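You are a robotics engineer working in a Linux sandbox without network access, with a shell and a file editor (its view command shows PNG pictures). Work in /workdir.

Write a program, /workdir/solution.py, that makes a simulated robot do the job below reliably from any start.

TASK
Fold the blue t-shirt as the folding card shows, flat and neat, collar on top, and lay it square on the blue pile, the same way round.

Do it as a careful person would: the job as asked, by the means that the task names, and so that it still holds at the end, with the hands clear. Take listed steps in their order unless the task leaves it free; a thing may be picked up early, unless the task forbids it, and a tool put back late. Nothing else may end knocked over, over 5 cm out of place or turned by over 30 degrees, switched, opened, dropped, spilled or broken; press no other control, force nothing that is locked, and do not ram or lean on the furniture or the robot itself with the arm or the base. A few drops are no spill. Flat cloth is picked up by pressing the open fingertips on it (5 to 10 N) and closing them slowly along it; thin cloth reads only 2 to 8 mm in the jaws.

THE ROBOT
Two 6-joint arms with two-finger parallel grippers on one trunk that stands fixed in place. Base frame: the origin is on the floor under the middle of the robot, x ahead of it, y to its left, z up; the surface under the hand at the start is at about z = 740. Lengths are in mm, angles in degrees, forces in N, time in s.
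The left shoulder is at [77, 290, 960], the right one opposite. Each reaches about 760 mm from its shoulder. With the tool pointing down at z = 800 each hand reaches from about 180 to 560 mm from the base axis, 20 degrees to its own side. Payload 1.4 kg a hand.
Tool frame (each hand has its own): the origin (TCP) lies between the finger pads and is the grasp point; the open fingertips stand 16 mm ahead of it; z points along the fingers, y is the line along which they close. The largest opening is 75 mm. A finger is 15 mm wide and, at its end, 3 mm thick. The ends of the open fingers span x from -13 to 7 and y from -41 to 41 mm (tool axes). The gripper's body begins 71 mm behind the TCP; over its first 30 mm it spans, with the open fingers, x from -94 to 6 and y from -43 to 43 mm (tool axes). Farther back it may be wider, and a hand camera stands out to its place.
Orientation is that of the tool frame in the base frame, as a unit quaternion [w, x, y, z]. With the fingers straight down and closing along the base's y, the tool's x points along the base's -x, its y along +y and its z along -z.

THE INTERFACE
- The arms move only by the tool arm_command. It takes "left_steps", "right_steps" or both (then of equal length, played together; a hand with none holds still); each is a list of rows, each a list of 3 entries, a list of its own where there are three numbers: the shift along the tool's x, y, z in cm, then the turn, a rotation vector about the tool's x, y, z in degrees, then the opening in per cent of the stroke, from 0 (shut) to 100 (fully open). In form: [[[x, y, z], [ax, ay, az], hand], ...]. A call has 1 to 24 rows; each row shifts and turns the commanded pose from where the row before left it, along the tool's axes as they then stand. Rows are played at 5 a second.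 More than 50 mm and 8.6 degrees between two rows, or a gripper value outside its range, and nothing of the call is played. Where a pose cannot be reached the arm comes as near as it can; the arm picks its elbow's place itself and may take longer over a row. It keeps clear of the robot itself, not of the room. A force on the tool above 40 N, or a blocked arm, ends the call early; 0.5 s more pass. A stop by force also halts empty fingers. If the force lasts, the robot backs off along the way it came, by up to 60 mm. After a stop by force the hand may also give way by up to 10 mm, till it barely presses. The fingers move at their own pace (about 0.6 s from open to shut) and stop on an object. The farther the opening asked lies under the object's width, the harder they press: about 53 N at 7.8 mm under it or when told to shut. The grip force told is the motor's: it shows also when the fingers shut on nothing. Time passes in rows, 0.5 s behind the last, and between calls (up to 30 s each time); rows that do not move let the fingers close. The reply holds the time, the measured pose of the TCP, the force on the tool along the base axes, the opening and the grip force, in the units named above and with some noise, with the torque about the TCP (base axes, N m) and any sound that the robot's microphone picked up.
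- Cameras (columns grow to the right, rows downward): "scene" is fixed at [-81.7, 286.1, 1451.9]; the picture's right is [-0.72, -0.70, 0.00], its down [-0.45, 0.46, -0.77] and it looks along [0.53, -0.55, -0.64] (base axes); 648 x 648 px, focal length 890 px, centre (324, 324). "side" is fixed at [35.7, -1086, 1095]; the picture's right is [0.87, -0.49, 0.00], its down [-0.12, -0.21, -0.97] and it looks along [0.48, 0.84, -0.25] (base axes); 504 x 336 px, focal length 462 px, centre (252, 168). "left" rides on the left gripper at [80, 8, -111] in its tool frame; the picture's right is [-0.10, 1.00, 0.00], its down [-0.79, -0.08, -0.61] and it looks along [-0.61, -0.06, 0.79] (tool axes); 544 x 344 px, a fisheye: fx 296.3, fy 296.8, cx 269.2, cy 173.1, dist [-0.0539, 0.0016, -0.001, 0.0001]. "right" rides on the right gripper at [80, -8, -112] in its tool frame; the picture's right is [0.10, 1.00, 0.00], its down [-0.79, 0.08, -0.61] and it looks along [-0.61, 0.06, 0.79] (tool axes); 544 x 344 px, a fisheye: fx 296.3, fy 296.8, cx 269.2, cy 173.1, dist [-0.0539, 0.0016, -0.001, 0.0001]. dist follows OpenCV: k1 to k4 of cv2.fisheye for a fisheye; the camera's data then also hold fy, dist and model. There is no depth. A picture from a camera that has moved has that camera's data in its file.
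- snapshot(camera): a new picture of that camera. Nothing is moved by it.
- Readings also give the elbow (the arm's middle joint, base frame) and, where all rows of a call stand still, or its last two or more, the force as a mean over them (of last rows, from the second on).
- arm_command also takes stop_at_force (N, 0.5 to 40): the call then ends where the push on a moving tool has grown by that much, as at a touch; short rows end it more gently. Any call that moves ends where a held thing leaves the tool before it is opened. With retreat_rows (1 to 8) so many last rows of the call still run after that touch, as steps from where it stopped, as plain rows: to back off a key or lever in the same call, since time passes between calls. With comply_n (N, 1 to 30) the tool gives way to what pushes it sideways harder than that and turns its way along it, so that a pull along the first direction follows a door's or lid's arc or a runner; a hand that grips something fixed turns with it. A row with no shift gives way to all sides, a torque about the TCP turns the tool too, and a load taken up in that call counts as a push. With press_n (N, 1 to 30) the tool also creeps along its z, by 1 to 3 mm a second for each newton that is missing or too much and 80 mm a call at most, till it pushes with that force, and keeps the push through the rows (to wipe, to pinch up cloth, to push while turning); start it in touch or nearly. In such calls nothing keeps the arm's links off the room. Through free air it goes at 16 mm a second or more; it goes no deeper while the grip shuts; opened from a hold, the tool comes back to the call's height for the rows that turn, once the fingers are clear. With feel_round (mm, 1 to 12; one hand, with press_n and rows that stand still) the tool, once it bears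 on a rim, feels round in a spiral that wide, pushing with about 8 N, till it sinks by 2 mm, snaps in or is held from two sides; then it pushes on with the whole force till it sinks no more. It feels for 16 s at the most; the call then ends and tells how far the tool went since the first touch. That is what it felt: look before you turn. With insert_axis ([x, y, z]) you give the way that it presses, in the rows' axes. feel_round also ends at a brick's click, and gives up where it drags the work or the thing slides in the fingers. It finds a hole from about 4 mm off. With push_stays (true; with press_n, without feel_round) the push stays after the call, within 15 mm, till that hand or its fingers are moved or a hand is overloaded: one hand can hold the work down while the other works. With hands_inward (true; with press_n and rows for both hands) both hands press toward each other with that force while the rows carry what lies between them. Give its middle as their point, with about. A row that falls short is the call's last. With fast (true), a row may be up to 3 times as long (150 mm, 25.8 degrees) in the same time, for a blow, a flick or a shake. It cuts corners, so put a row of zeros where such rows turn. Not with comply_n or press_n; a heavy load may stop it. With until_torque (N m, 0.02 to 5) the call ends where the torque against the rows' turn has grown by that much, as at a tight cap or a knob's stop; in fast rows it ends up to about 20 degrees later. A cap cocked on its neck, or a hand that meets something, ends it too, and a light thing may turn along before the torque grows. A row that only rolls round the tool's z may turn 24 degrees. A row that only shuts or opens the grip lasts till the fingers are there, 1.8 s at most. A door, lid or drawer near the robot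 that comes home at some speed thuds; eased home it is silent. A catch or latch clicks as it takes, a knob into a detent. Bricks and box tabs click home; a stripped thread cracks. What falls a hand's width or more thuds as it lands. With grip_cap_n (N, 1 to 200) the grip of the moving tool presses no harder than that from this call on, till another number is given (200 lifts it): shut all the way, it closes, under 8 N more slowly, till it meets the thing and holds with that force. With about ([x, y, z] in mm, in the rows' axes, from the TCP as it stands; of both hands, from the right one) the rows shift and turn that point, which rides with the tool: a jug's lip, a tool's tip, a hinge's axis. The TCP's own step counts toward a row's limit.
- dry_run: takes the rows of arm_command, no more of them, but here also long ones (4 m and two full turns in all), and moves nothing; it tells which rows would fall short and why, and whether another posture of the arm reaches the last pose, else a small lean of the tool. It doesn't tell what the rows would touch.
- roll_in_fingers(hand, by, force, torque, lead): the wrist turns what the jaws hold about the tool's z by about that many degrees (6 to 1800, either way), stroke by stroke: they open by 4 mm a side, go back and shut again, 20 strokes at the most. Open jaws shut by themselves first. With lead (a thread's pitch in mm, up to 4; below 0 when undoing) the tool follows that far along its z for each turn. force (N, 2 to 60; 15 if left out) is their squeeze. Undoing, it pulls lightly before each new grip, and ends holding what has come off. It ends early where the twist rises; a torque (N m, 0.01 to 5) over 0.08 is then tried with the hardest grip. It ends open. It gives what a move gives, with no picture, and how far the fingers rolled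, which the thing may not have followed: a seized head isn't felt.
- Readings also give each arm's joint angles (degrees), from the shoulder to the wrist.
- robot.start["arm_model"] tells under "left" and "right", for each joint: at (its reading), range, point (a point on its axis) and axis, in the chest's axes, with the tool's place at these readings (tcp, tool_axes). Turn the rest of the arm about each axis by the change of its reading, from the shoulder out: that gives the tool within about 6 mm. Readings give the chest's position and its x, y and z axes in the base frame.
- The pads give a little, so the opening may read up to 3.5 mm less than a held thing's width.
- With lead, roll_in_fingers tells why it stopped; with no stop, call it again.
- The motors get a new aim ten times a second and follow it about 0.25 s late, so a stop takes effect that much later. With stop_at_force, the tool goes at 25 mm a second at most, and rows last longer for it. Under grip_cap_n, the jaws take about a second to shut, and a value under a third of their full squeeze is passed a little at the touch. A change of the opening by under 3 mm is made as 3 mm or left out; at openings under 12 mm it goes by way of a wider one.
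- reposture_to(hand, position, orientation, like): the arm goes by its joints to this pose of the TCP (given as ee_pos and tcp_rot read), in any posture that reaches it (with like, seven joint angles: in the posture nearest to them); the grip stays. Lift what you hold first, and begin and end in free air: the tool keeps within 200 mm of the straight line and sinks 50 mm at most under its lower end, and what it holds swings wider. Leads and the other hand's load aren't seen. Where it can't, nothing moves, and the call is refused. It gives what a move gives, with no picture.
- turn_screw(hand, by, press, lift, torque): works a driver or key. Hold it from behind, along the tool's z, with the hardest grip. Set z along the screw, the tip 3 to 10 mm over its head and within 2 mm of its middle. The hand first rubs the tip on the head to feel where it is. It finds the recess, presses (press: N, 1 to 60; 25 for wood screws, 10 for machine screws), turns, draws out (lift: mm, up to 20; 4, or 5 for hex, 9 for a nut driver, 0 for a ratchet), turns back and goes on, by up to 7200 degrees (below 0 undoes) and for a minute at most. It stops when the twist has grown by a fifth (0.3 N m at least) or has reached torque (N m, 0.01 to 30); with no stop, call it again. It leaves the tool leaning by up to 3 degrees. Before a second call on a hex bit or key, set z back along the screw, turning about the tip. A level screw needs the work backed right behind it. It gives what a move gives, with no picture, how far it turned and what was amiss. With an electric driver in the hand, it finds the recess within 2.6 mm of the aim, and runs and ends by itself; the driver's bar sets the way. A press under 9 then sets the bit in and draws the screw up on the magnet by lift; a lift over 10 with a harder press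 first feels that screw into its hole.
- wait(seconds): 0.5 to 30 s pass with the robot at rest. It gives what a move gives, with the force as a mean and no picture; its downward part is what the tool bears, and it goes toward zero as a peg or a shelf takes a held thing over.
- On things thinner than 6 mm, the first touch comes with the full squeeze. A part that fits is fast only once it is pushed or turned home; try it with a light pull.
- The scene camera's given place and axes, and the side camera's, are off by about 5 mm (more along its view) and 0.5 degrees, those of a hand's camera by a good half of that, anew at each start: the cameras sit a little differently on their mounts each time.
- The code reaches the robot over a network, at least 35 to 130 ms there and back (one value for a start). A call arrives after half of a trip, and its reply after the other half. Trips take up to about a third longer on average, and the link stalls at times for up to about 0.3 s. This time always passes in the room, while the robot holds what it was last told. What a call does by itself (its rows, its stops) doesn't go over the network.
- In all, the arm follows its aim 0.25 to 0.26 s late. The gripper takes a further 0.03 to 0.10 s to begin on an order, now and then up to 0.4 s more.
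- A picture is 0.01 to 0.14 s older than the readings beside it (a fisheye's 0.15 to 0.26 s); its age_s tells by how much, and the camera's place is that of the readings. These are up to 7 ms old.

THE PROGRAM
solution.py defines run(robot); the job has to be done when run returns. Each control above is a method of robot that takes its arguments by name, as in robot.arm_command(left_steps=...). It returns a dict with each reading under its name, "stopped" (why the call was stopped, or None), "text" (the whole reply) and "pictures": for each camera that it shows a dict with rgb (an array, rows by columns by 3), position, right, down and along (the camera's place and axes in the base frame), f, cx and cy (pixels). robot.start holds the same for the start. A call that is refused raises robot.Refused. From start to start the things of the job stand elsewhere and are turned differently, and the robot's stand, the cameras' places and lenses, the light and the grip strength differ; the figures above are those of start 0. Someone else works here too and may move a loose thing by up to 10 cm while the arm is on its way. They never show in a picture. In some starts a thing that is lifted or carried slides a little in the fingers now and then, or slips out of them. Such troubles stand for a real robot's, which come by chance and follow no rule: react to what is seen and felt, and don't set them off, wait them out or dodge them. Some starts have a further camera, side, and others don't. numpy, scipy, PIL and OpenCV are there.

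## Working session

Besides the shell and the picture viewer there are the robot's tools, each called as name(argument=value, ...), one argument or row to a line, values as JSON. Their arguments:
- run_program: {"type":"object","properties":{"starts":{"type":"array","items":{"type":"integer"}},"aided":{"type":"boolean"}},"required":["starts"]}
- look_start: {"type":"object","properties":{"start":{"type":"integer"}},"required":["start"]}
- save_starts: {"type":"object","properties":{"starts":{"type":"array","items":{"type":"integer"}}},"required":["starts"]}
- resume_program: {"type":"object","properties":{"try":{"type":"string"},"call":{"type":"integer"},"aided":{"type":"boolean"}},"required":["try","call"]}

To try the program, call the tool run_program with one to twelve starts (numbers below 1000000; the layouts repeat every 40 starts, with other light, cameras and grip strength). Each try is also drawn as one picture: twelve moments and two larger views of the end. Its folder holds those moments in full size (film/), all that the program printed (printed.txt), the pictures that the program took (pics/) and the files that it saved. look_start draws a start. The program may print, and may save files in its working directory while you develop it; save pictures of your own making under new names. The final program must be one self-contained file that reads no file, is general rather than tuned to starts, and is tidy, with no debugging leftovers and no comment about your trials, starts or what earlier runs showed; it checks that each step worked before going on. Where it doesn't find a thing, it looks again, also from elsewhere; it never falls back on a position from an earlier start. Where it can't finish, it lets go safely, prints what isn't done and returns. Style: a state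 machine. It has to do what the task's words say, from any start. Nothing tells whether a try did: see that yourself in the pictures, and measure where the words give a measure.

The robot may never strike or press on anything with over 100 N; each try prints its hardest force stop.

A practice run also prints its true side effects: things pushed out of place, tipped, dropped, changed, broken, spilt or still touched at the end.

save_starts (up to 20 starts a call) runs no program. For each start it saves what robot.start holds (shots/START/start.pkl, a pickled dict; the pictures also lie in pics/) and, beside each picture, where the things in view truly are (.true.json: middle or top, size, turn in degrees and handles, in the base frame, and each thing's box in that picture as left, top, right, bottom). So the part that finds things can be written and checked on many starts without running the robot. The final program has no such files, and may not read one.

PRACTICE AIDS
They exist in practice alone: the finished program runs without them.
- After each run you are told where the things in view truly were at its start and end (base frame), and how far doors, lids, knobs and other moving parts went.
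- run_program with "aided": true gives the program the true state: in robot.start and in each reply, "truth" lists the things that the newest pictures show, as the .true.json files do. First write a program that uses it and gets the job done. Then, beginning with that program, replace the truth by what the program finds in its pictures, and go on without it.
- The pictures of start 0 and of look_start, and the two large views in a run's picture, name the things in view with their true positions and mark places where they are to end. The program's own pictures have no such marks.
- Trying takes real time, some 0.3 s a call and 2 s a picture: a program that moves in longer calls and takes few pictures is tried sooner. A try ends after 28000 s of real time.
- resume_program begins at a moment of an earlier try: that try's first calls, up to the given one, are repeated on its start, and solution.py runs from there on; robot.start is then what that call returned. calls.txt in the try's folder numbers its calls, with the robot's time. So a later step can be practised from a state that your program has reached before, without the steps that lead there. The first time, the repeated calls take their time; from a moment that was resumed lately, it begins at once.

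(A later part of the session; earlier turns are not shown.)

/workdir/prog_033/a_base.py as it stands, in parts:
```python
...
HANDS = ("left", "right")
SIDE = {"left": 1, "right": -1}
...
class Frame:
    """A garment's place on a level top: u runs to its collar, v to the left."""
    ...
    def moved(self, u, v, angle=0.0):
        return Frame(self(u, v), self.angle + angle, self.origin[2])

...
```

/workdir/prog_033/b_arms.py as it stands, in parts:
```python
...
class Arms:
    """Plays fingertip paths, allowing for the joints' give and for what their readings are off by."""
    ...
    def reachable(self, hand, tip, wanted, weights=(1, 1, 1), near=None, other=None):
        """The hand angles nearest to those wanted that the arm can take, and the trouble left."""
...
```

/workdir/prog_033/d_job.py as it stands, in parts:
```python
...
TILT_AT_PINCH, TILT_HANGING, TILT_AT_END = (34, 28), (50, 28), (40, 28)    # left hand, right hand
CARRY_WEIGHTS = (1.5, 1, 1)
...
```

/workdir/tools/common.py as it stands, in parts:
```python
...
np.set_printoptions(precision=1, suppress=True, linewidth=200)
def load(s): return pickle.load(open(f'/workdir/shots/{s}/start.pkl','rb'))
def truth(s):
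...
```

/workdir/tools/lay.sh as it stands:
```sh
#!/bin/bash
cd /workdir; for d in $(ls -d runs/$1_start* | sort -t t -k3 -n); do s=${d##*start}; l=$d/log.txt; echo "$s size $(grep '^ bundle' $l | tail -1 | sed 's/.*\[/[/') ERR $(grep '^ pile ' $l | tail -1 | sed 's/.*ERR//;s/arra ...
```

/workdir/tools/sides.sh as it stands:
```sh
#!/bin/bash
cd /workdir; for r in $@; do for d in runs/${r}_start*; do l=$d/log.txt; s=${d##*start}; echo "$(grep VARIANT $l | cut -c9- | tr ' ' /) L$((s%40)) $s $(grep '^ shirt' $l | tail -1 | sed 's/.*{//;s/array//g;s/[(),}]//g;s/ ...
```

run_program(
  starts=[130,131,146,148,153,158,170,171,186,188,193,198],
  aided=true,
)

```text
start 130: the program ran to its end; ended at 69 s after 37 calls; force stops 0; side effects: none; picture: runs/034_start130/film.png
truly, at the start (base frame, mm): blue t-shirt middle [427.0, -73.0, 742.0], its own corners (two of the hem, then the upper outer ends) [[230.0, -279.0, 742.0], [169.0, 48.0, 742.0], [493.0, 196.0, 743.0], [586.0, -300.0, 743.0]], the middle of its top edge [626.0, -36.0, 742.0], 100% lying open; folded blue t-shirt middle [341.0, -436.0, 792.0], turned -83.0 degrees; folded blue t-shirt middle [354.0, -431.0, 771.0], turned -82.0 degrees; folded blue t-shirt middle [347.0, -428.0, 750.0], turned -84.0 degrees
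truly, at the end (base frame, mm): blue t-shirt middle [441.0, -81.0, 748.0], its own corners (two of the hem, then the upper outer ends) [[232.0, -173.0, 756.0], [214.0, -39.0, 755.0], [567.0, -135.0, 762.0], [561.0, -4.0, 749.0]], the middle of its top edge [635.0, -48.0, 742.0], 49% lying open; folded blue t-shirt middle [341.0, -436.0, 792.0], turned -83.0 degrees; folded blue t-shirt middle [354.0, -431.0, 771.0], turned -82.0 degrees; folded blue t-shirt middle [347.0, -428.0, 750.0], turned -84.0 degrees; grey tote middle [596.0, 550.0, 777.0], turned 0.0 degrees

start 131: the program ran to its end; ended at 71 s after 38 calls; force stops 0; side effects: none; picture: runs/034_start131/film.png
truly, at the start (base frame, mm): blue t-shirt middle [433.0, 81.0, 742.0], its own corners (two of the hem, then the upper outer ends) [[188.0, -65.0, 742.0], [217.0, 267.0, 742.0], [569.0, 323.0, 743.0], [525.0, -180.0, 742.0]], the middle of its top edge [635.0, 64.0, 742.0], 100% lying open; folded blue t-shirt middle [308.0, -431.0, 792.0], turned -90.0 degrees; folded blue t-shirt middle [321.0, -432.0, 771.0], turned -89.0 degrees; folded blue t-shirt middle [313.0, -429.0, 750.0], turned -91.0 degrees
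truly, at the end (base frame, mm): blue t-shirt middle [448.0, 80.0, 748.0], its own corners (two of the hem, then the upper outer ends) [[226.0, 43.0, 756.0], [234.0, 172.0, 755.0], [565.0, 2.0, 751.0], [569.0, 116.0, 757.0]], the middle of its top edge [644.0, 55.0, 742.0], 47% lying open; folded blue t-shirt middle [308.0, -431.0, 792.0], turned -90.0 degrees; folded blue t-shirt middle [321.0, -432.0, 771.0], turned -89.0 degrees; folded blue t-shirt middle [313.0, -429.0, 750.0], turned -91.0 degrees; folding card middle [603.0, -519.0, 873.0], turned -91.0 degrees

start 146: the program ran to its end; ended at 84 s after 48 calls; force stops 0; side effects: none; picture: runs/034_start146/film.png
truly, at the start (base frame, mm): blue t-shirt middle [434.0, 135.0, 742.0], its own corners (two of the hem, then the upper outer ends) [[219.0, -52.0, 742.0], [188.0, 279.0, 742.0], [525.0, 397.0, 743.0], [572.0, -105.0, 743.0]], the middle of its top edge [636.0, 154.0, 742.0], 100% lying open; folded blue t-shirt middle [314.0, -304.0, 792.0], turned -86.0 degrees; folded blue t-shirt middle [327.0, -302.0, 771.0], turned -85.0 degrees; folded blue t-shirt middle [321.0, -299.0, 750.0], turned -88.0 degrees
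truly, at the end (base frame, mm): blue t-shirt middle [442.0, 119.0, 748.0], its own corners (two of the hem, then the upper outer ends) [[228.0, 25.0, 755.0], [215.0, 154.0, 746.0], [580.0, 88.0, 752.0], [560.0, 187.0, 754.0]], the middle of its top edge [637.0, 143.0, 742.0], 50% lying open; folded blue t-shirt middle [314.0, -304.0, 792.0], turned -86.0 degrees; folded blue t-shirt middle [327.0, -302.0, 771.0], turned -85.0 degrees; folded blue t-shirt middle [321.0, -299.0, 750.0], turned -88.0 degrees; folding card middle [597.0, -450.0, 873.0], turned -91.0 degrees

start 148: the program ran to its end; ended at 68 s after 37 calls; force stops 0; side effects: none; picture: runs/034_start148/film.png
truly, at the start (base frame, mm): blue t-shirt middle [426.0, 15.0, 742.0], its own corners (two of the hem, then the upper outer ends) [[203.0, -163.0, 742.0], [187.0, 170.0, 742.0], [528.0, 273.0, 743.0], [553.0, -231.0, 743.0]], the middle of its top edge [629.0, 25.0, 742.0], 100% lying open; folded blue t-shirt middle [316.0, -370.0, 792.0], turned -100.0 degrees; folded blue t-shirt middle [325.0, -380.0, 771.0], turned -98.0 degrees; folded blue t-shirt middle [320.0, -374.0, 750.0], turned -101.0 degrees
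truly, at the end (base frame, mm): blue t-shirt middle [439.0, 13.0, 748.0], its own corners (two of the hem, then the upper outer ends) [[219.0, -5.0, 746.0], [218.0, 71.0, 746.0], [567.0, -48.0, 752.0], [579.0, 74.0, 753.0]], the middle of its top edge [634.0, 12.0, 742.0], 46% lying open; folded blue t-shirt middle [316.0, -370.0, 792.0], turned -100.0 degrees; folded blue t-shirt middle [325.0, -380.0, 771.0], turned -98.0 degrees; folded blue t-shirt middle [320.0, -374.0, 750.0], turned -101.0 degrees; folding card middle [617.0, -518.0, 873.0], turned -93.0 degrees

start 153: the program ran to its end; ended at 88 s after 48 calls; force stops 0; side effects: none; picture: runs/034_start153/film.png
truly, at the start (base frame, mm): blue t-shirt middle [432.0, 162.0, 742.0], its own corners (two of the hem, then the upper outer ends) [[239.0, -48.0, 742.0], [172.0, 279.0, 742.0], [494.0, 432.0, 743.0], [595.0, -62.0, 743.0]], the middle of its top edge [631.0, 203.0, 742.0], 100% lying open; folded blue t-shirt middle [310.0, -328.0, 792.0], turned -84.0 degrees; folded blue t-shirt middle [323.0, -323.0, 771.0], turned -83.0 degrees; folded blue t-shirt middle [316.0, -320.0, 750.0], turned -85.0 degrees
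truly, at the end (base frame, mm): blue t-shirt middle [419.0, 118.0, 747.0], its own corners (two of the hem, then the upper outer ends) [[209.0, 2.0, 747.0], [193.0, 155.0, 747.0], [552.0, 79.0, 754.0], [526.0, 192.0, 746.0]], the middle of its top edge [613.0, 154.0, 742.0], 52% lying open; folded blue t-shirt middle [310.0, -328.0, 792.0], turned -84.0 degrees; folded blue t-shirt middle [323.0, -323.0, 771.0], turned -83.0 degrees; folded blue t-shirt middle [316.0, -320.0, 750.0], turned -85.0 degrees; folding card middle [630.0, -425.0, 873.0], turned -74.0 degrees

start 158: the program ran to its end; ended at 67 s after 37 calls; force stops 0; side effects: none; picture: runs/034_start158/film.png
truly, at the start (base frame, mm): blue t-shirt middle [416.0, 92.0, 742.0], its own corners (two of the hem, then the upper outer ends) [[196.0, -90.0, 742.0], [174.0, 243.0, 742.0], [514.0, 352.0, 743.0], [548.0, -152.0, 743.0]], the middle of its top edge [618.0, 106.0, 742.0], 100% lying open; folded blue t-shirt middle [302.0, -366.0, 792.0], turned -83.0 degrees; folded blue t-shirt middle [314.0, -361.0, 771.0], turned -82.0 degrees; folded blue t-shirt middle [307.0, -358.0, 750.0], turned -85.0 degrees
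truly, at the end (base frame, mm): blue t-shirt middle [427.0, 93.0, 748.0], its own corners (two of the hem, then the upper outer ends) [[212.0, 7.0, 751.0], [199.0, 149.0, 751.0], [556.0, 45.0, 753.0], [551.0, 157.0, 747.0]], the middle of its top edge [623.0, 107.0, 742.0], 51% lying open; folded blue t-shirt middle [302.0, -366.0, 792.0], turned -83.0 degrees; folded blue t-shirt middle [314.0, -361.0, 771.0], turned -82.0 degrees; folded blue t-shirt middle [307.0, -358.0, 750.0], turned -85.0 degrees; folding card middle [675.0, -441.0, 873.0], turned -92.0 degrees

start 170: the program ran to its end; ended at 70 s after 38 calls; force stops 0; side effects: none; picture: runs/034_start170/film.png
truly, at the start (base frame, mm): blue t-shirt middle [427.0, -73.0, 742.0], its own corners (two of the hem, then the upper outer ends) [[230.0, -279.0, 742.0], [169.0, 48.0, 742.0], [493.0, 196.0, 743.0], [586.0, -300.0, 743.0]], the middle of its top edge [626.0, -36.0, 742.0], 100% lying open; folded blue t-shirt middle [341.0, -436.0, 792.0], turned -83.0 degrees; folded blue t-shirt middle [354.0, -431.0, 771.0], turned -82.0 degrees; folded blue t-shirt middle [347.0, -428.0, 750.0], turned -84.0 degrees
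truly, at the end (base frame, mm): blue t-shirt middle [443.0, -76.0, 748.0], its own corners (two of the hem, then the upper outer ends) [[239.0, -157.0, 756.0], [216.0, -39.0, 749.0], [572.0, -129.0, 762.0], [564.0, 7.0, 757.0]], the middle of its top edge [637.0, -47.0, 742.0], 45% lying open; folded blue t-shirt middle [341.0, -436.0, 792.0], turned -83.0 degrees; folded blue t-shirt middle [354.0, -431.0, 771.0], turned -82.0 degrees; folded blue t-shirt middle [347.0, -428.0, 750.0], turned -84.0 degrees; grey tote middle [596.0, 550.0, 777.0], turned 0.0 degrees; folding card middle [625.0, -572.0, 873.0], turned -87.0 degrees

start 171: the program ran to its end; ended at 74 s after 38 calls; force stops 0; side effects: none; picture: runs/034_start171/film.png
truly, at the start (base frame, mm): blue t-shirt middle [433.0, 81.0, 742.0], its own corners (two of the hem, then the upper outer ends) [[188.0, -65.0, 742.0], [217.0, 267.0, 742.0], [569.0, 323.0, 743.0], [525.0, -180.0, 742.0]], the middle of its top edge [635.0, 64.0, 742.0], 100% lying open; folded blue t-shirt middle [308.0, -431.0, 792.0], turned -90.0 degrees; folded blue t-shirt middle [321.0, -432.0, 771.0], turned -89.0 degrees; folded blue t-shirt middle [313.0, -429.0, 750.0], turned -91.0 degrees
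truly, at the end (base frame, mm): blue t-shirt middle [449.0, 74.0, 748.0], its own corners (two of the hem, then the upper outer ends) [[231.0, 52.0, 762.0], [239.0, 153.0, 755.0], [570.0, -2.0, 755.0], [595.0, 116.0, 749.0]], the middle of its top edge [642.0, 61.0, 742.0], 45% lying open; folded blue t-shirt middle [308.0, -431.0, 792.0], turned -90.0 degrees; folded blue t-shirt middle [321.0, -432.0, 771.0], turned -89.0 degrees; folded blue t-shirt middle [313.0, -429.0, 750.0], turned -91.0 degrees; folding card middle [603.0, -519.0, 873.0], turned -91.0 degrees

start 186: the program ran to its end; ended at 88 s after 48 calls; force stops 0; side effects: none; picture: runs/034_start186/film.png
truly, at the start (base frame, mm): blue t-shirt middle [434.0, 135.0, 742.0], its own corners (two of the hem, then the upper outer ends) [[219.0, -52.0, 742.0], [188.0, 279.0, 742.0], [525.0, 397.0, 743.0], [572.0, -105.0, 743.0]], the middle of its top edge [636.0, 154.0, 742.0], 100% lying open; folded blue t-shirt middle [314.0, -304.0, 792.0], turned -86.0 degrees; folded blue t-shirt middle [327.0, -302.0, 771.0], turned -85.0 degrees; folded blue t-shirt middle [321.0, -299.0, 750.0], turned -88.0 degrees
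truly, at the end (base frame, mm): blue t-shirt middle [444.0, 125.0, 748.0], its own corners (two of the hem, then the upper outer ends) [[234.0, 23.0, 754.0], [221.0, 148.0, 748.0], [587.0, 100.0, 751.0], [570.0, 181.0, 754.0]], the middle of its top edge [634.0, 166.0, 742.0], 48% lying open; folded blue t-shirt middle [314.0, -304.0, 792.0], turned -86.0 degrees; folded blue t-shirt middle [327.0, -302.0, 771.0], turned -85.0 degrees; folded blue t-shirt middle [321.0, -299.0, 750.0], turned -88.0 degrees; folding card middle [597.0, -450.0, 873.0], turned -91.0 degrees

start 188: the program ran to its end; ended at 71 s after 39 calls; force stops 0; side effects: none; picture: runs/034_start188/film.png
truly, at the start (base frame, mm): blue t-shirt middle [426.0, 15.0, 742.0], its own corners (two of the hem, then the upper outer ends) [[203.0, -163.0, 742.0], [187.0, 170.0, 742.0], [528.0, 273.0, 743.0], [553.0, -231.0, 743.0]], the middle of its top edge [629.0, 25.0, 742.0], 100% lying open; folded blue t-shirt middle [316.0, -370.0, 792.0], turned -100.0 degrees; folded blue t-shirt middle [325.0, -380.0, 771.0], turned -98.0 degrees; folded blue t-shirt middle [320.0, -374.0, 750.0], turned -101.0 degrees
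truly, at the end (base frame, mm): blue t-shirt middle [439.0, 19.0, 749.0], its own corners (two of the hem, then the upper outer ends) [[227.0, -39.0, 760.0], [218.0, 57.0, 761.0], [575.0, -46.0, 758.0], [566.0, 96.0, 754.0]], the middle of its top edge [632.0, 31.0, 742.0], 43% lying open; folded blue t-shirt middle [316.0, -370.0, 792.0], turned -100.0 degrees; folded blue t-shirt middle [325.0, -380.0, 771.0], turned -98.0 degrees; folded blue t-shirt middle [320.0, -374.0, 750.0], turned -101.0 degrees; folding card middle [628.0, -519.0, 873.0], turned -96.0 degrees

start 193: the program ran to its end; ended at 87 s after 47 calls; force stops 0; side effects: none; picture: runs/034_start193/film.png
truly, at the start (base frame, mm): blue t-shirt middle [432.0, 162.0, 742.0], its own corners (two of the hem, then the upper outer ends) [[239.0, -48.0, 742.0], [172.0, 279.0, 742.0], [494.0, 432.0, 743.0], [595.0, -62.0, 743.0]], the middle of its top edge [631.0, 203.0, 742.0], 100% lying open; folded blue t-shirt middle [310.0, -328.0, 792.0], turned -84.0 degrees; folded blue t-shirt middle [323.0, -323.0, 771.0], turned -83.0 degrees; folded blue t-shirt middle [316.0, -320.0, 750.0], turned -85.0 degrees
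truly, at the end (base frame, mm): blue t-shirt middle [425.0, 113.0, 748.0], its own corners (two of the hem, then the upper outer ends) [[220.0, 21.0, 755.0], [201.0, 160.0, 749.0], [564.0, 73.0, 752.0], [548.0, 184.0, 754.0]], the middle of its top edge [617.0, 146.0, 742.0], 48% lying open; folded blue t-shirt middle [310.0, -328.0, 792.0], turned -84.0 degrees; folded blue t-shirt middle [323.0, -323.0, 771.0], turned -83.0 degrees; folded blue t-shirt middle [316.0, -320.0, 750.0], turned -85.0 degrees; folding card middle [630.0, -425.0, 873.0], turned -74.0 degrees

start 198: the program ran to its end; ended at 73 s after 38 calls; force stops 0; side effects: none; picture: runs/034_start198/film.png
truly, at the start (base frame, mm): blue t-shirt middle [416.0, 92.0, 742.0], its own corners (two of the hem, then the upper outer ends) [[196.0, -90.0, 742.0], [174.0, 243.0, 742.0], [514.0, 352.0, 743.0], [548.0, -152.0, 743.0]], the middle of its top edge [618.0, 106.0, 742.0], 100% lying open; folded blue t-shirt middle [302.0, -366.0, 792.0], turned -83.0 degrees; folded blue t-shirt middle [314.0, -361.0, 771.0], turned -82.0 degrees; folded blue t-shirt middle [307.0, -358.0, 750.0], turned -85.0 degrees
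truly, at the end (base frame, mm): blue t-shirt middle [430.0, 103.0, 748.0], its own corners (two of the hem, then the upper outer ends) [[221.0, 47.0, 762.0], [205.0, 149.0, 748.0], [562.0, 47.0, 754.0], [558.0, 181.0, 754.0]], the middle of its top edge [625.0, 113.0, 742.0], 45% lying open; folded blue t-shirt middle [302.0, -366.0, 792.0], turned -83.0 degrees; folded blue t-shirt middle [314.0, -361.0, 771.0], turned -82.0 degrees; folded blue t-shirt middle [307.0, -358.0, 750.0], turned -85.0 degrees; folding card middle [675.0, -441.0, 873.0], turned -92.0 degrees
```

```bash
cd /workdir; tools/sides.sh 034; python3 tools/rv.py v/s34.png 034 "130 131 146 148 153 158/170 171 186 188 193 198" inspect_shirt:-1
```

```text
48/40/0.68 L10 170  [77 76]  [66 82] None [[14 -60 17] [7 60 10] [348 -76 23] [358 60 18]] top 30
48/40/0.68 L11 171  [59 80]  [67 98] None [[25 -63 23] [19 38 16] [369 -67 16] [376 53 10]] top 31
48/40/0.68 L26 186  [74 90]  [73 90] None [[11 -72 15] [21 53 9] [372 -60 12] [370 23 15]] top 30
48/40/0.68 L28 188  [40 80]  [79 94] None [[26 -76 21] [18 20 22] [374 -87 19] [366 55 15]] top 31
48/40/0.68 L33 193  [74 85]  [73 91] None [[15 -71 16] [15 69 10] [363 -66 13] [362 46 15]] top 31
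48/40/0.68 L38 198  [71 82]  [62 85] None [[29 -55 23] [20 47 9] [370 -78 15] [374 56 15]] top 30
57/40/0.68 L10 130  [79  83]  [74 94] None [[9 -68 17] [12 67 16] [346 -80 23] [360 50 10]] top 29
57/40/0.68 L11 131  [71 82]  [78  86] None [[19 -72 17] [7 57 16] [360 -60 12] [347 53 18]] top 29
57/40/0.68 L26 146  [81 88]  [81 90 ] None [[12 -80 16] [13 50 7] [369 -56 13] [360 45 15]] top 29
57/40/0.68 L28 148  [74 86]  [62 90] None [[19 -21 7] [18 55 7] [366 -68 13] [379 54 14]] top 26
57/40/0.68 L33 153  [86 89]  [93 89] None [[0 -83 8] [9 71 8] [351 -62 15] [343 54 7]] top 27
57/40/0.68 L38 158  [84 91]  [76 90] None [[19 -76 12] [18 66 12] [365 -67 14] [369 45 8]] top 29
```

View /workdir/v/s34.png

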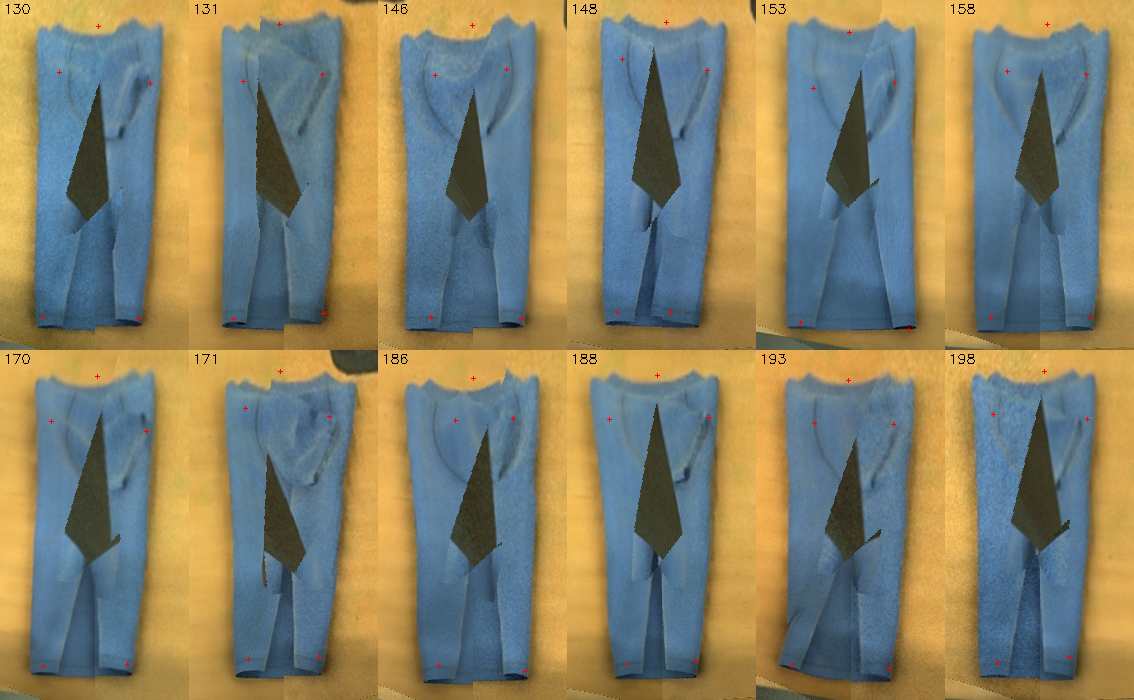

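```bash
cd /workdir; cat > tools/t41.py <<'E'
import pickle,numpy as np,sys,re
rows=pickle.load(open('/workdir/v/sil.pkl','rb')); np.set_printoptions(precision=2,suppress=True,linewidth=200)
def ext(p,side,a,b,pc=85):
    q=p[(p[:,0]>a)&(p[:,0]<b)&(p[:,1]*side>55)&(p[:,1]*side<150)][:,1]*side
    return np.percentile(q,pc) if len(q)>5 else np.nan
def nearedge(p):
    q=p[(p[:,0]<-80)&(p[:,0]>-190)&(abs(p[:,1])<50)][:,0]; return np.median(q) if len(q)>5 else np.nan
D=[]
for r in rows:
    c=r['corners']; far=c[c[:,0]>0]; near=c[c[:,0]<0]
    if len(far)!=2 or r['after'][1][3] is None or r['after'][2][3] is None: continue
    A,B=r['after'],r['before']
    f=lambda X,i,sd,a,b:ext(X[i][2],sd,a,b)
    pr=(A[1][3]+A[2][3])/2; pb=[x[3] for x in B[1:] if x[3] is not None]; pb=np.mean(pb,0)
    D.append(dict(id=r['id'],neck=r['neck'][1],neck_u=r['neck'][0],sh=far[:,1].mean(),fold=near[:,1].mean(),fold_u=near[:,0].mean(),
      far=(f(A,1,1,25,90)-f(A,2,-1,25,90))/2, far0=(f(B,1,1,25,90)-f(B,2,-1,25,90))/2,
      far2=(f(A,1,1,60,95)-f(A,2,-1,60,95))/2,
      near=(f(A,1,1,-95,-60)-f(A,2,-1,-95,-60))/2, near0=(f(B,1,1,-95,-60)-f(B,2,-1,-95,-60))/2,
      nearx=(f(A,2,1,-95,-60)-f(A,1,-1,-95,-60))/2,
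      edge=np.mean([nearedge(A[i][2]) for i in(1,2)]),edge0=np.mean([nearedge(B[i][2]) for i in(1,2)]),
      pu=pr[0],pv=pr[1],pa=pr[2],pu0=pb[0],pv0=pb[1],pa0=pb[2]))
def reg(y,xs):
    X=np.array([[eval(x,d.copy()) for x in xs]+[1] for d in D]); Y=np.array([eval(y,d.copy()) for d in D]); ok=np.isfinite(X).all(1)&(abs(X[:,:-1])<200).all(1)
    w=np.ones(ok.sum())
    for _ in range(5):
        b=np.linalg.lstsq(X[ok]*w[:,None],Y[ok]*w,rcond=None)[0]; e=Y[ok]-X[ok]@b; w=1/np.sqrt(1+(e/8)**2)
    print(y,xs,b,'n',ok.sum(),'sd y %.1f res %.1f mad %.1f'%(Y[ok].std(),e.std(),1.48*np.median(abs(e))))
for y in('neck','sh','(neck+sh)/2'):
    for xs in(['pv'],['pv','pa'],['far'],['far2'],['far','pv'],['far2','pv','pa'],['far','pv','pa'],['far','pv','pa','near'],['far','pv','pa','pv0']): reg(y,xs)
for xs in(['pv'],['pv','pa'],['near'],['near','nearx'],['near','pv','pa'],['near','nearx','pv','far']): reg('fold',xs)
for y in('neck_u','fold_u'):
    for xs in(['pu'],['pu-pu0'],['edge'],['edge-edge0'],['pu','edge'],['pu','edge','pu0','edge0']): reg(y,xs)
print('pile marks',np.mean([[d['pu0'],d['pv0'],d['pa0'],d['edge0']] for d in D],0),np.std([[d['pu0'],d['pv0'],d['pa0'],d['edge0']] for d in D],0))
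E
python3 tools/t41.py
```

```text
numpy/_core/fromnumeric.py:3860: RuntimeWarning: Mean of empty slice.
  return _methods._mean(a, axis=axis, dtype=dtype,
numpy/_core/_methods.py:144: RuntimeWarning: invalid value encountered in scalar divide
  ret = ret.dtype.type(ret / rcount)
Traceback (most recent call last):
  File "/workdir/tools/t41.py", line 21, in <module>
    pu=pr[0],pv=pr[1],pa=pr[2],pu0=pb[0],pv0=pb[1],pa0=pb[2]))
                                   ~~^^^
IndexError: invalid index to scalar variable.
```

```bash
cd /workdir; sed -i 's/pb=np.mean(pb,0)/pb=np.mean(pb,0) if pb else np.full(3,np.nan)/; s/np.mean(\[\[d/np.nanmean([[d/; s/np.std(\[\[d/np.nanstd([[d/' tools/t41.py; python3 tools/t41.py
```

```text
neck ['pv'] [ 1.06 -4.4 ] n 89 sd y 13.6 res 12.3 mad 6.0
neck ['pv', 'pa'] [ 1.13  1.5  -0.28] n 89 sd y 13.6 res 8.8 mad 7.6
neck ['far'] [ 0.79 -0.28] n 88 sd y 13.2 res 13.0 mad 11.5
neck ['far2'] [ 0.76 -0.21] n 89 sd y 13.6 res 13.5 mad 12.7
neck ['far', 'pv'] [ 0.36  0.94 -2.63] n 88 sd y 13.2 res 11.5 mad 5.7
neck ['far2', 'pv', 'pa'] [0.25 1.07 1.37 0.5 ] n 89 sd y 13.6 res 9.1 mad 6.5
neck ['far', 'pv', 'pa'] [0.29 1.08 1.3  0.8 ] n 88 sd y 13.2 res 8.5 mad 6.8
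neck ['far', 'pv', 'pa', 'near'] [ 0.45  1.07  1.14 -0.46  1.44] n 88 sd y 13.2 res 8.7 mad 6.9
neck ['far', 'pv', 'pa', 'pv0'] [ 0.22  1.1   1.37 -0.2   0.07] n 84 sd y 13.0 res 8.3 mad 6.0
sh ['pv'] [ 0.49 -5.23] n 89 sd y 12.5 res 11.9 mad 14.0
sh ['pv', 'pa'] [ 0.84  1.2  -1.53] n 89 sd y 12.5 res 10.6 mad 9.8
sh ['far'] [1.45 1.38] n 88 sd y 12.6 res 8.4 mad 9.2
sh ['far2'] [1.35 0.05] n 89 sd y 12.5 res 8.1 mad 8.2
sh ['far', 'pv'] [1.34 0.29 0.94] n 88 sd y 12.6 res 8.3 mad 8.7
sh ['far2', 'pv', 'pa'] [1.16 0.4  0.73 1.44] n 89 sd y 12.5 res 7.1 mad 6.5
sh ['far', 'pv', 'pa'] [1.19 0.4  0.86 2.46] n 88 sd y 12.6 res 7.2 mad 7.7
sh ['far', 'pv', 'pa', 'near'] [1.18 0.39 0.88 0.07 2.46] n 88 sd y 12.6 res 7.2 mad 7.9
sh ['far', 'pv', 'pa', 'pv0'] [ 1.2   0.42  0.85 -0.02  2.13] n 84 sd y 12.3 res 7.3 mad 8.2
(neck+sh)/2 ['pv'] [ 0.7 -5.5] n 89 sd y 11.4 res 10.3 mad 8.2
(neck+sh)/2 ['pv', 'pa'] [ 0.82  1.42 -0.69] n 89 sd y 11.4 res 7.7 mad 8.2
(neck+sh)/2 ['far'] [ 1.01 -0.61] n 88 sd y 11.4 res 9.5 mad 9.2
(neck+sh)/2 ['far2'] [ 0.96 -1.34] n 89 sd y 11.4 res 9.6 mad 8.2
(neck+sh)/2 ['far', 'pv'] [ 0.84  0.58 -1.12] n 88 sd y 11.4 res 8.9 mad 5.2
(neck+sh)/2 ['far2', 'pv', 'pa'] [0.65 0.64 1.08 0.87] n 89 sd y 11.4 res 6.7 mad 6.8
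(neck+sh)/2 ['far', 'pv', 'pa'] [0.69 0.65 1.07 1.46] n 88 sd y 11.4 res 6.5 mad 7.0
(neck+sh)/2 ['far', 'pv', 'pa', 'near'] [ 0.7   0.65  1.06 -0.03  1.49] n 88 sd y 11.4 res 6.5 mad 6.9
(neck+sh)/2 ['far', 'pv', 'pa', 'pv0'] [ 0.62  0.67  1.13 -0.22  0.68] n 84 sd y 11.0 res 6.5 mad 6.4
fold ['pv'] [0.38 1.26] n 89 sd y 6.9 res 6.2 mad 6.2
fold ['pv', 'pa'] [ 0.33 -0.7   0.03] n 89 sd y 6.9 res 5.2 mad 5.4
fold ['near'] [0.57 1.05] n 89 sd y 6.9 res 6.4 mad 5.3
fold ['near', 'nearx'] [-0.71  1.15  3.1 ] n 89 sd y 6.9 res 4.8 mad 4.9
fold ['near', 'pv', 'pa'] [ 0.18  0.29 -0.66  0.09] n 89 sd y 6.9 res 5.1 mad 5.4
fold ['near', 'nearx', 'pv', 'far'] [-0.54  1.09  0.09 -0.22  2.13] n 88 sd y 6.9 res 4.6 mad 4.7
neck_u ['pu'] [  1.26 120.26] n 89 sd y 14.6 res 9.3 mad 6.7
neck_u ['pu-pu0'] [ 0.82 87.16] n 85 sd y 14.8 res 10.2 mad 7.5
neck_u ['edge'] [  1.83 314.65] n 77 sd y 15.2 res 12.6 mad 11.6
neck_u ['edge-edge0'] [ 1.94 99.47] n 77 sd y 15.2 res 12.3 mad 10.7
neck_u ['pu', 'edge'] [  1.2    0.42 169.4 ] n 77 sd y 15.2 res 9.8 mad 6.6
neck_u ['pu', 'edge', 'pu0', 'edge0'] [  1.09   0.5   -0.39   0.3  201.06] n 73 sd y 15.4 res 9.4 mad 7.0
fold_u ['pu'] [  0.68 -97.44] n 89 sd y 8.9 res 5.9 mad 5.9
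fold_u ['pu-pu0'] [   0.52 -115.23] n 85 sd y 9.1 res 6.1 mad 6.2
fold_u ['edge'] [0.98 6.41] n 77 sd y 8.5 res 6.2 mad 4.5
fold_u ['edge-edge0'] [   1.22 -106.72] n 77 sd y 8.5 res 5.3 mad 4.7
fold_u ['pu', 'edge'] [  0.41   0.54 -37.72] n 77 sd y 8.5 res 5.3 mad 4.0
fold_u ['pu', 'edge', 'pu0', 'edge0'] [   0.38    0.79   -0.27   -0.74 -101.54] n 73 sd y 8.7 res 4.4 mad 3.8
pile marks [ -27.28   -2.12   -1.58 -117.09] [6.18 5.48 4.03 2.24]
```

```bash
cd /workdir; cat > tools/t42.py <<'E'
import sys,json; sys.path.insert(0,'/workdir/tools'); from dv import *
class R: pass
for s in range(40):
    T=None
    for f in glob.glob(f'/workdir/shots/{s}/**/*.true.json',recursive=True):
        j=json.load(open(f)); j=j if isinstance(j,list) else j.get('things',j)
        for t in j:
            if 'folded' in t['name'] and t['centre'][2]>785: T=t
    if T is None: print(s,'none'); continue
    P=Frame(T['centre'],T['yaw']+90,802); r=R(); r.start=pickle.load(open(f'/workdir/shots/{s}/start.pkl','rb')); A=Arms(r)
    def far(du,dv,ang=0):
        F=P.moved(-du,dv,ang)
        for far in range(122,-100,-4):
            if all(A.reachable(h,F(far,66*sd,222),(F.angle-90*sd,TILT_HANGING[HANDS.index(h)],0),CARRY_WEIGHTS)[1]<11 for h,sd in SIDE.items()): return far
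    f0=far(0,0)
    if f0<122: print(s,P.origin[:2],round(P.angle),f0,[(k,far(*k)) for k in((14,10),(28,10),(28,20),(45,20),(60,20),(45,30),(60,30),(0,30))])
E
python3 tools/t42.py
```

```text
6 [ 351. -439.] 0 114 [((14, 10), 122), ((28, 10), 122), ((28, 20), 122), ((45, 20), 122), ((60, 20), 122), ((45, 30), 122), ((60, 30), 122), ((0, 30), 122)]
9 [ 341. -473.] 3 74 [((14, 10), 110), ((28, 10), 122), ((28, 20), 122), ((45, 20), 122), ((60, 20), 122), ((45, 30), 122), ((60, 30), 122), ((0, 30), 122)]
13 [ 400. -386.] -17 86 [((14, 10), 110), ((28, 10), 122), ((28, 20), 122), ((45, 20), 122), ((60, 20), 122), ((45, 30), 122), ((60, 30), 122), ((0, 30), 110)]
16 [ 401. -421.] -4 82 [((14, 10), 106), ((28, 10), 122), ((28, 20), 122), ((45, 20), 122), ((60, 20), 122), ((45, 30), 122), ((60, 30), 122), ((0, 30), 118)]
20 [ 379. -488.] -12 -18 [((14, 10), 10), ((28, 10), 26), ((28, 20), 38), ((45, 20), 54), ((60, 20), 70), ((45, 30), 66), ((60, 30), 82), ((0, 30), 22)]
21 [ 440. -420.] 14 110 [((14, 10), 122), ((28, 10), 122), ((28, 20), 122), ((45, 20), 122), ((60, 20), 122), ((45, 30), 122), ((60, 30), 122), ((0, 30), 122)]
22 [ 364. -456.] -19 26 [((14, 10), 50), ((28, 10), 66), ((28, 20), 74), ((45, 20), 90), ((60, 20), 106), ((45, 30), 102), ((60, 30), 114), ((0, 30), 54)]
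39 [ 367. -445.] -2 82 [((14, 10), 110), ((28, 10), 122), ((28, 20), 122), ((45, 20), 122), ((60, 20), 122), ((45, 30), 122), ((60, 30), 122), ((0, 30), 122)]
```

```bash
cd /workdir; tools/lay.sh 032 | grep -A5 -E '^(10|16|18|27) ' | cut -c1-150; grep -A12 '== square_up' runs/032_start16/log.txt | head -24 | cut -c1-170
```

```text
10 size [219.4 182.2 182.8] ERR  [2.1 -0.2] 0.6 tips   [[-78 57 35] [-83 -59 20]]
    T lay neck [78 5 2]  [[-105 -84] [58 -119] [74 96] [-91 80]] top 46 
    T FINAL neck [79 5 2]  [[-119 -77] [57 -119] [76 95] [-110 78]] top 38  print [-33 9] -5.0 neck [81 -1]
    T FINAL neck [89 3 2]  [[-121 -78] [59 -116] [80 94] [-109 77]] top 39  print [-29 6] -1.0 neck [86 4]
    T FINAL neck [89 2 2]  [[-122 -79] [58 -116] [80 93] [-111 76]] top 39  print [-26 5] -2.0 neck [89 1]
11 size [224.6 184.8 173.6] ERR  [-9.8 -5.7] -0.1 tips   [[-91 51 38] [-91 -66 20]]
--
16 size [224.1 173.3 154.2] ERR  [-7.8 -2.8] -0.6 tips   [[-103 61 32] [-103 -44 19]]
    T lay neck [61 13 14]  [[63 -63] [69 78] [-109 82] [-104 -61]] top 48 
    T FINAL neck [62 13 12]  [[62 -62] [70 79] [-127 90] [-117 -56]] top 46  print [-47 16] 0.5 neck [68 17]
    T FINAL neck [94 -3 5]  [[90 -83] [97 65] [-95 79] [-94 -70]] top 42  print [-15 -5] -2.5 neck [100 -10]
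    T FINAL neck [95 0 3]  [[92 -79] [98 67] [-96 80] [-92 -72]] top 42  print [-14 2] -2.5 neck [101 -3]
18 size [221.8 166.2 169.5] ERR  [2  8.2] 0.2 tips   [[-85 59 31] [-81 -46 23]]
    T lay neck [80 -20 8]  [[-93 -77] [65 -105] [82 80] [-99 70]] top 45 
    T FINAL neck [81 -20 7]  [[-115 -69] [60 -110] [83 80] [-111 69]] top 41  print [-33 -6] -7.0 neck [82 -20]
    T FINAL neck [93 -4 2]  [[-105 -71] [76 -101] [82 94] [-111 67]] top 41  print [-25 1] -3.0 neck [90 -5]
19 size [221.8 180.9 170 ] ERR  [-4.5 -1.9] 0.8 tips   [[-86 52 30] [-87 -60 20]]
    T lay neck [85 -24 2]  [[-103 -79] [63 -123] [82 76] [-92 71]] top 49 
--
27 size [223.9 186.7 179.1] ERR  [1.5 6.1] 0.3 tips   [[-84 63 27] [-80 -52 20]]
    T lay neck [93 -16 2]  [[85 -98] [93 70] [-93 89] [-88 -80]] top 41 
    T FINAL neck [94 -16 2]  [[87 -97] [93 70] [-108 86] [-108 -74]] top 40  print [-17 -7] -1.0 neck [98 -9]
    T FINAL neck [100 -13 2]  [[92 -94] [94 75] [-108 87] [-109 -74]] top 40  print [-18 -10] 6.0 neck [96 2]
    T FINAL neck [100 -13 2]  [[92 -94] [95 75] [-108 87] [-109 -73]] top 40  print [-16 -9] 5.0 neck [99 1]
    T FINAL neck [101 -13 2]  [[92 -94] [97 76] [-108 87] [-109 -73]] top 40  print [-13 -8] 4.5 neck [101 1]
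== square_up call 130 t219 real2893
 #131 travel t221 | r [407 -408 907] A[-4 0 0] e[0 1 -0] r[-0 -0 -0] F[-5 1 -1] g74.5 
 #132 push t222 | r [407 -408 842] A[-4 0 0] e[-9 4 -4] r[-0 -2 0] F[-0 -1 2] g74.5 
 #133 bear t224 | r [407 -408 808] A[-4 0 0] e[2 1 -0] r[-1 0 -0] F[-0 -0 3] g74.5 
 #134 bear t225 | r [407 -408 808] A[-4 0 0] e[2 1 -4] r[-1 0 -0] F[-1 -0 8] g74.3 
 #135 bear t227 | r [407 -408 808] A[-4 0 0] e[2 1 -6] r[-1 0 -0] F[1 -1 9] g74.3 
 #136 push t229 | r [439 -432 808] A[-5 0 0] e[2 -1 -8] r[1 0 -1] F[-9 6 11] g74.5 
 #137 let_go t231 | r [439 -432 878] A[-5 0 0] e[8 -2 -1] r[1 1 -1] F[0 -0 0] g74.5 
== inspect_pile call 137 t231 real3161
 #138 travel t233 | r [290 -310 910] A[0 0 0] e[3 1 2] r[-0 0 -0] F[3 -0 1] g74.5 
 #140 travel t234 | r [308 -361 987] A[-2 0 0] e[4 -1 -3] r[0 0 -0] F[-3 1 -2] g74.5 
 #142 travel t236 | r [299 -471 987] A[-2 0 0] e[-2 -2 -3] r[0 -1 -0] F[-4 2 -2] g74.5 
 print [-15 -5] -2.5 neck [100 -10]
--
== square_up call 143 t236 real3172
 #144 travel t238 | r [437 -434 907] A[-7 0 0] e[6 -4 -2] r[-0 1 -1] F[-6 1 -1] g74.5 
 #145 push t239 | r [437 -434 842] A[-7 0 0] e[-5 0 -1] r[-1 -1 -0] F[-0 -1 1] g74.5 
 #146 bear t241 | r [437 -434 808] A[-7 0 0] e[-1 0 -1] r[-1 0 -0] F[-2 0 3] g74.5 
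 #147 bear t242 | r [437 -434 808] A[-7 0 0] e[-1 0 -6] r[-1 -0 -1] F[-4 2 6] g74.3 
 #148 bear t244 | r [437 -434 808] A[-7 0 0] e[-1 1 -8] r[-1 -0 -0] F[-2 1 10] g74.3 
 #149 push t246 | r [444 -421 808] A[-4 0 0] e[-5 -7 -8] r[-1 -1 -1] F[-4 -3 10] g74.3 
 #150 let_go t248 | r [444 -421 878] A[-4 0 0] e[6 -5 2] r[-1 1 -1] F[1 0 -1] g74.5 
== inspect_pile call 150 t248 real3417
 #151 travel t250 | r [290 -310 910] A[0 0 0] e[2 -4 0] r[-1 0 -1] F[3 -1 0] g74.5 
```

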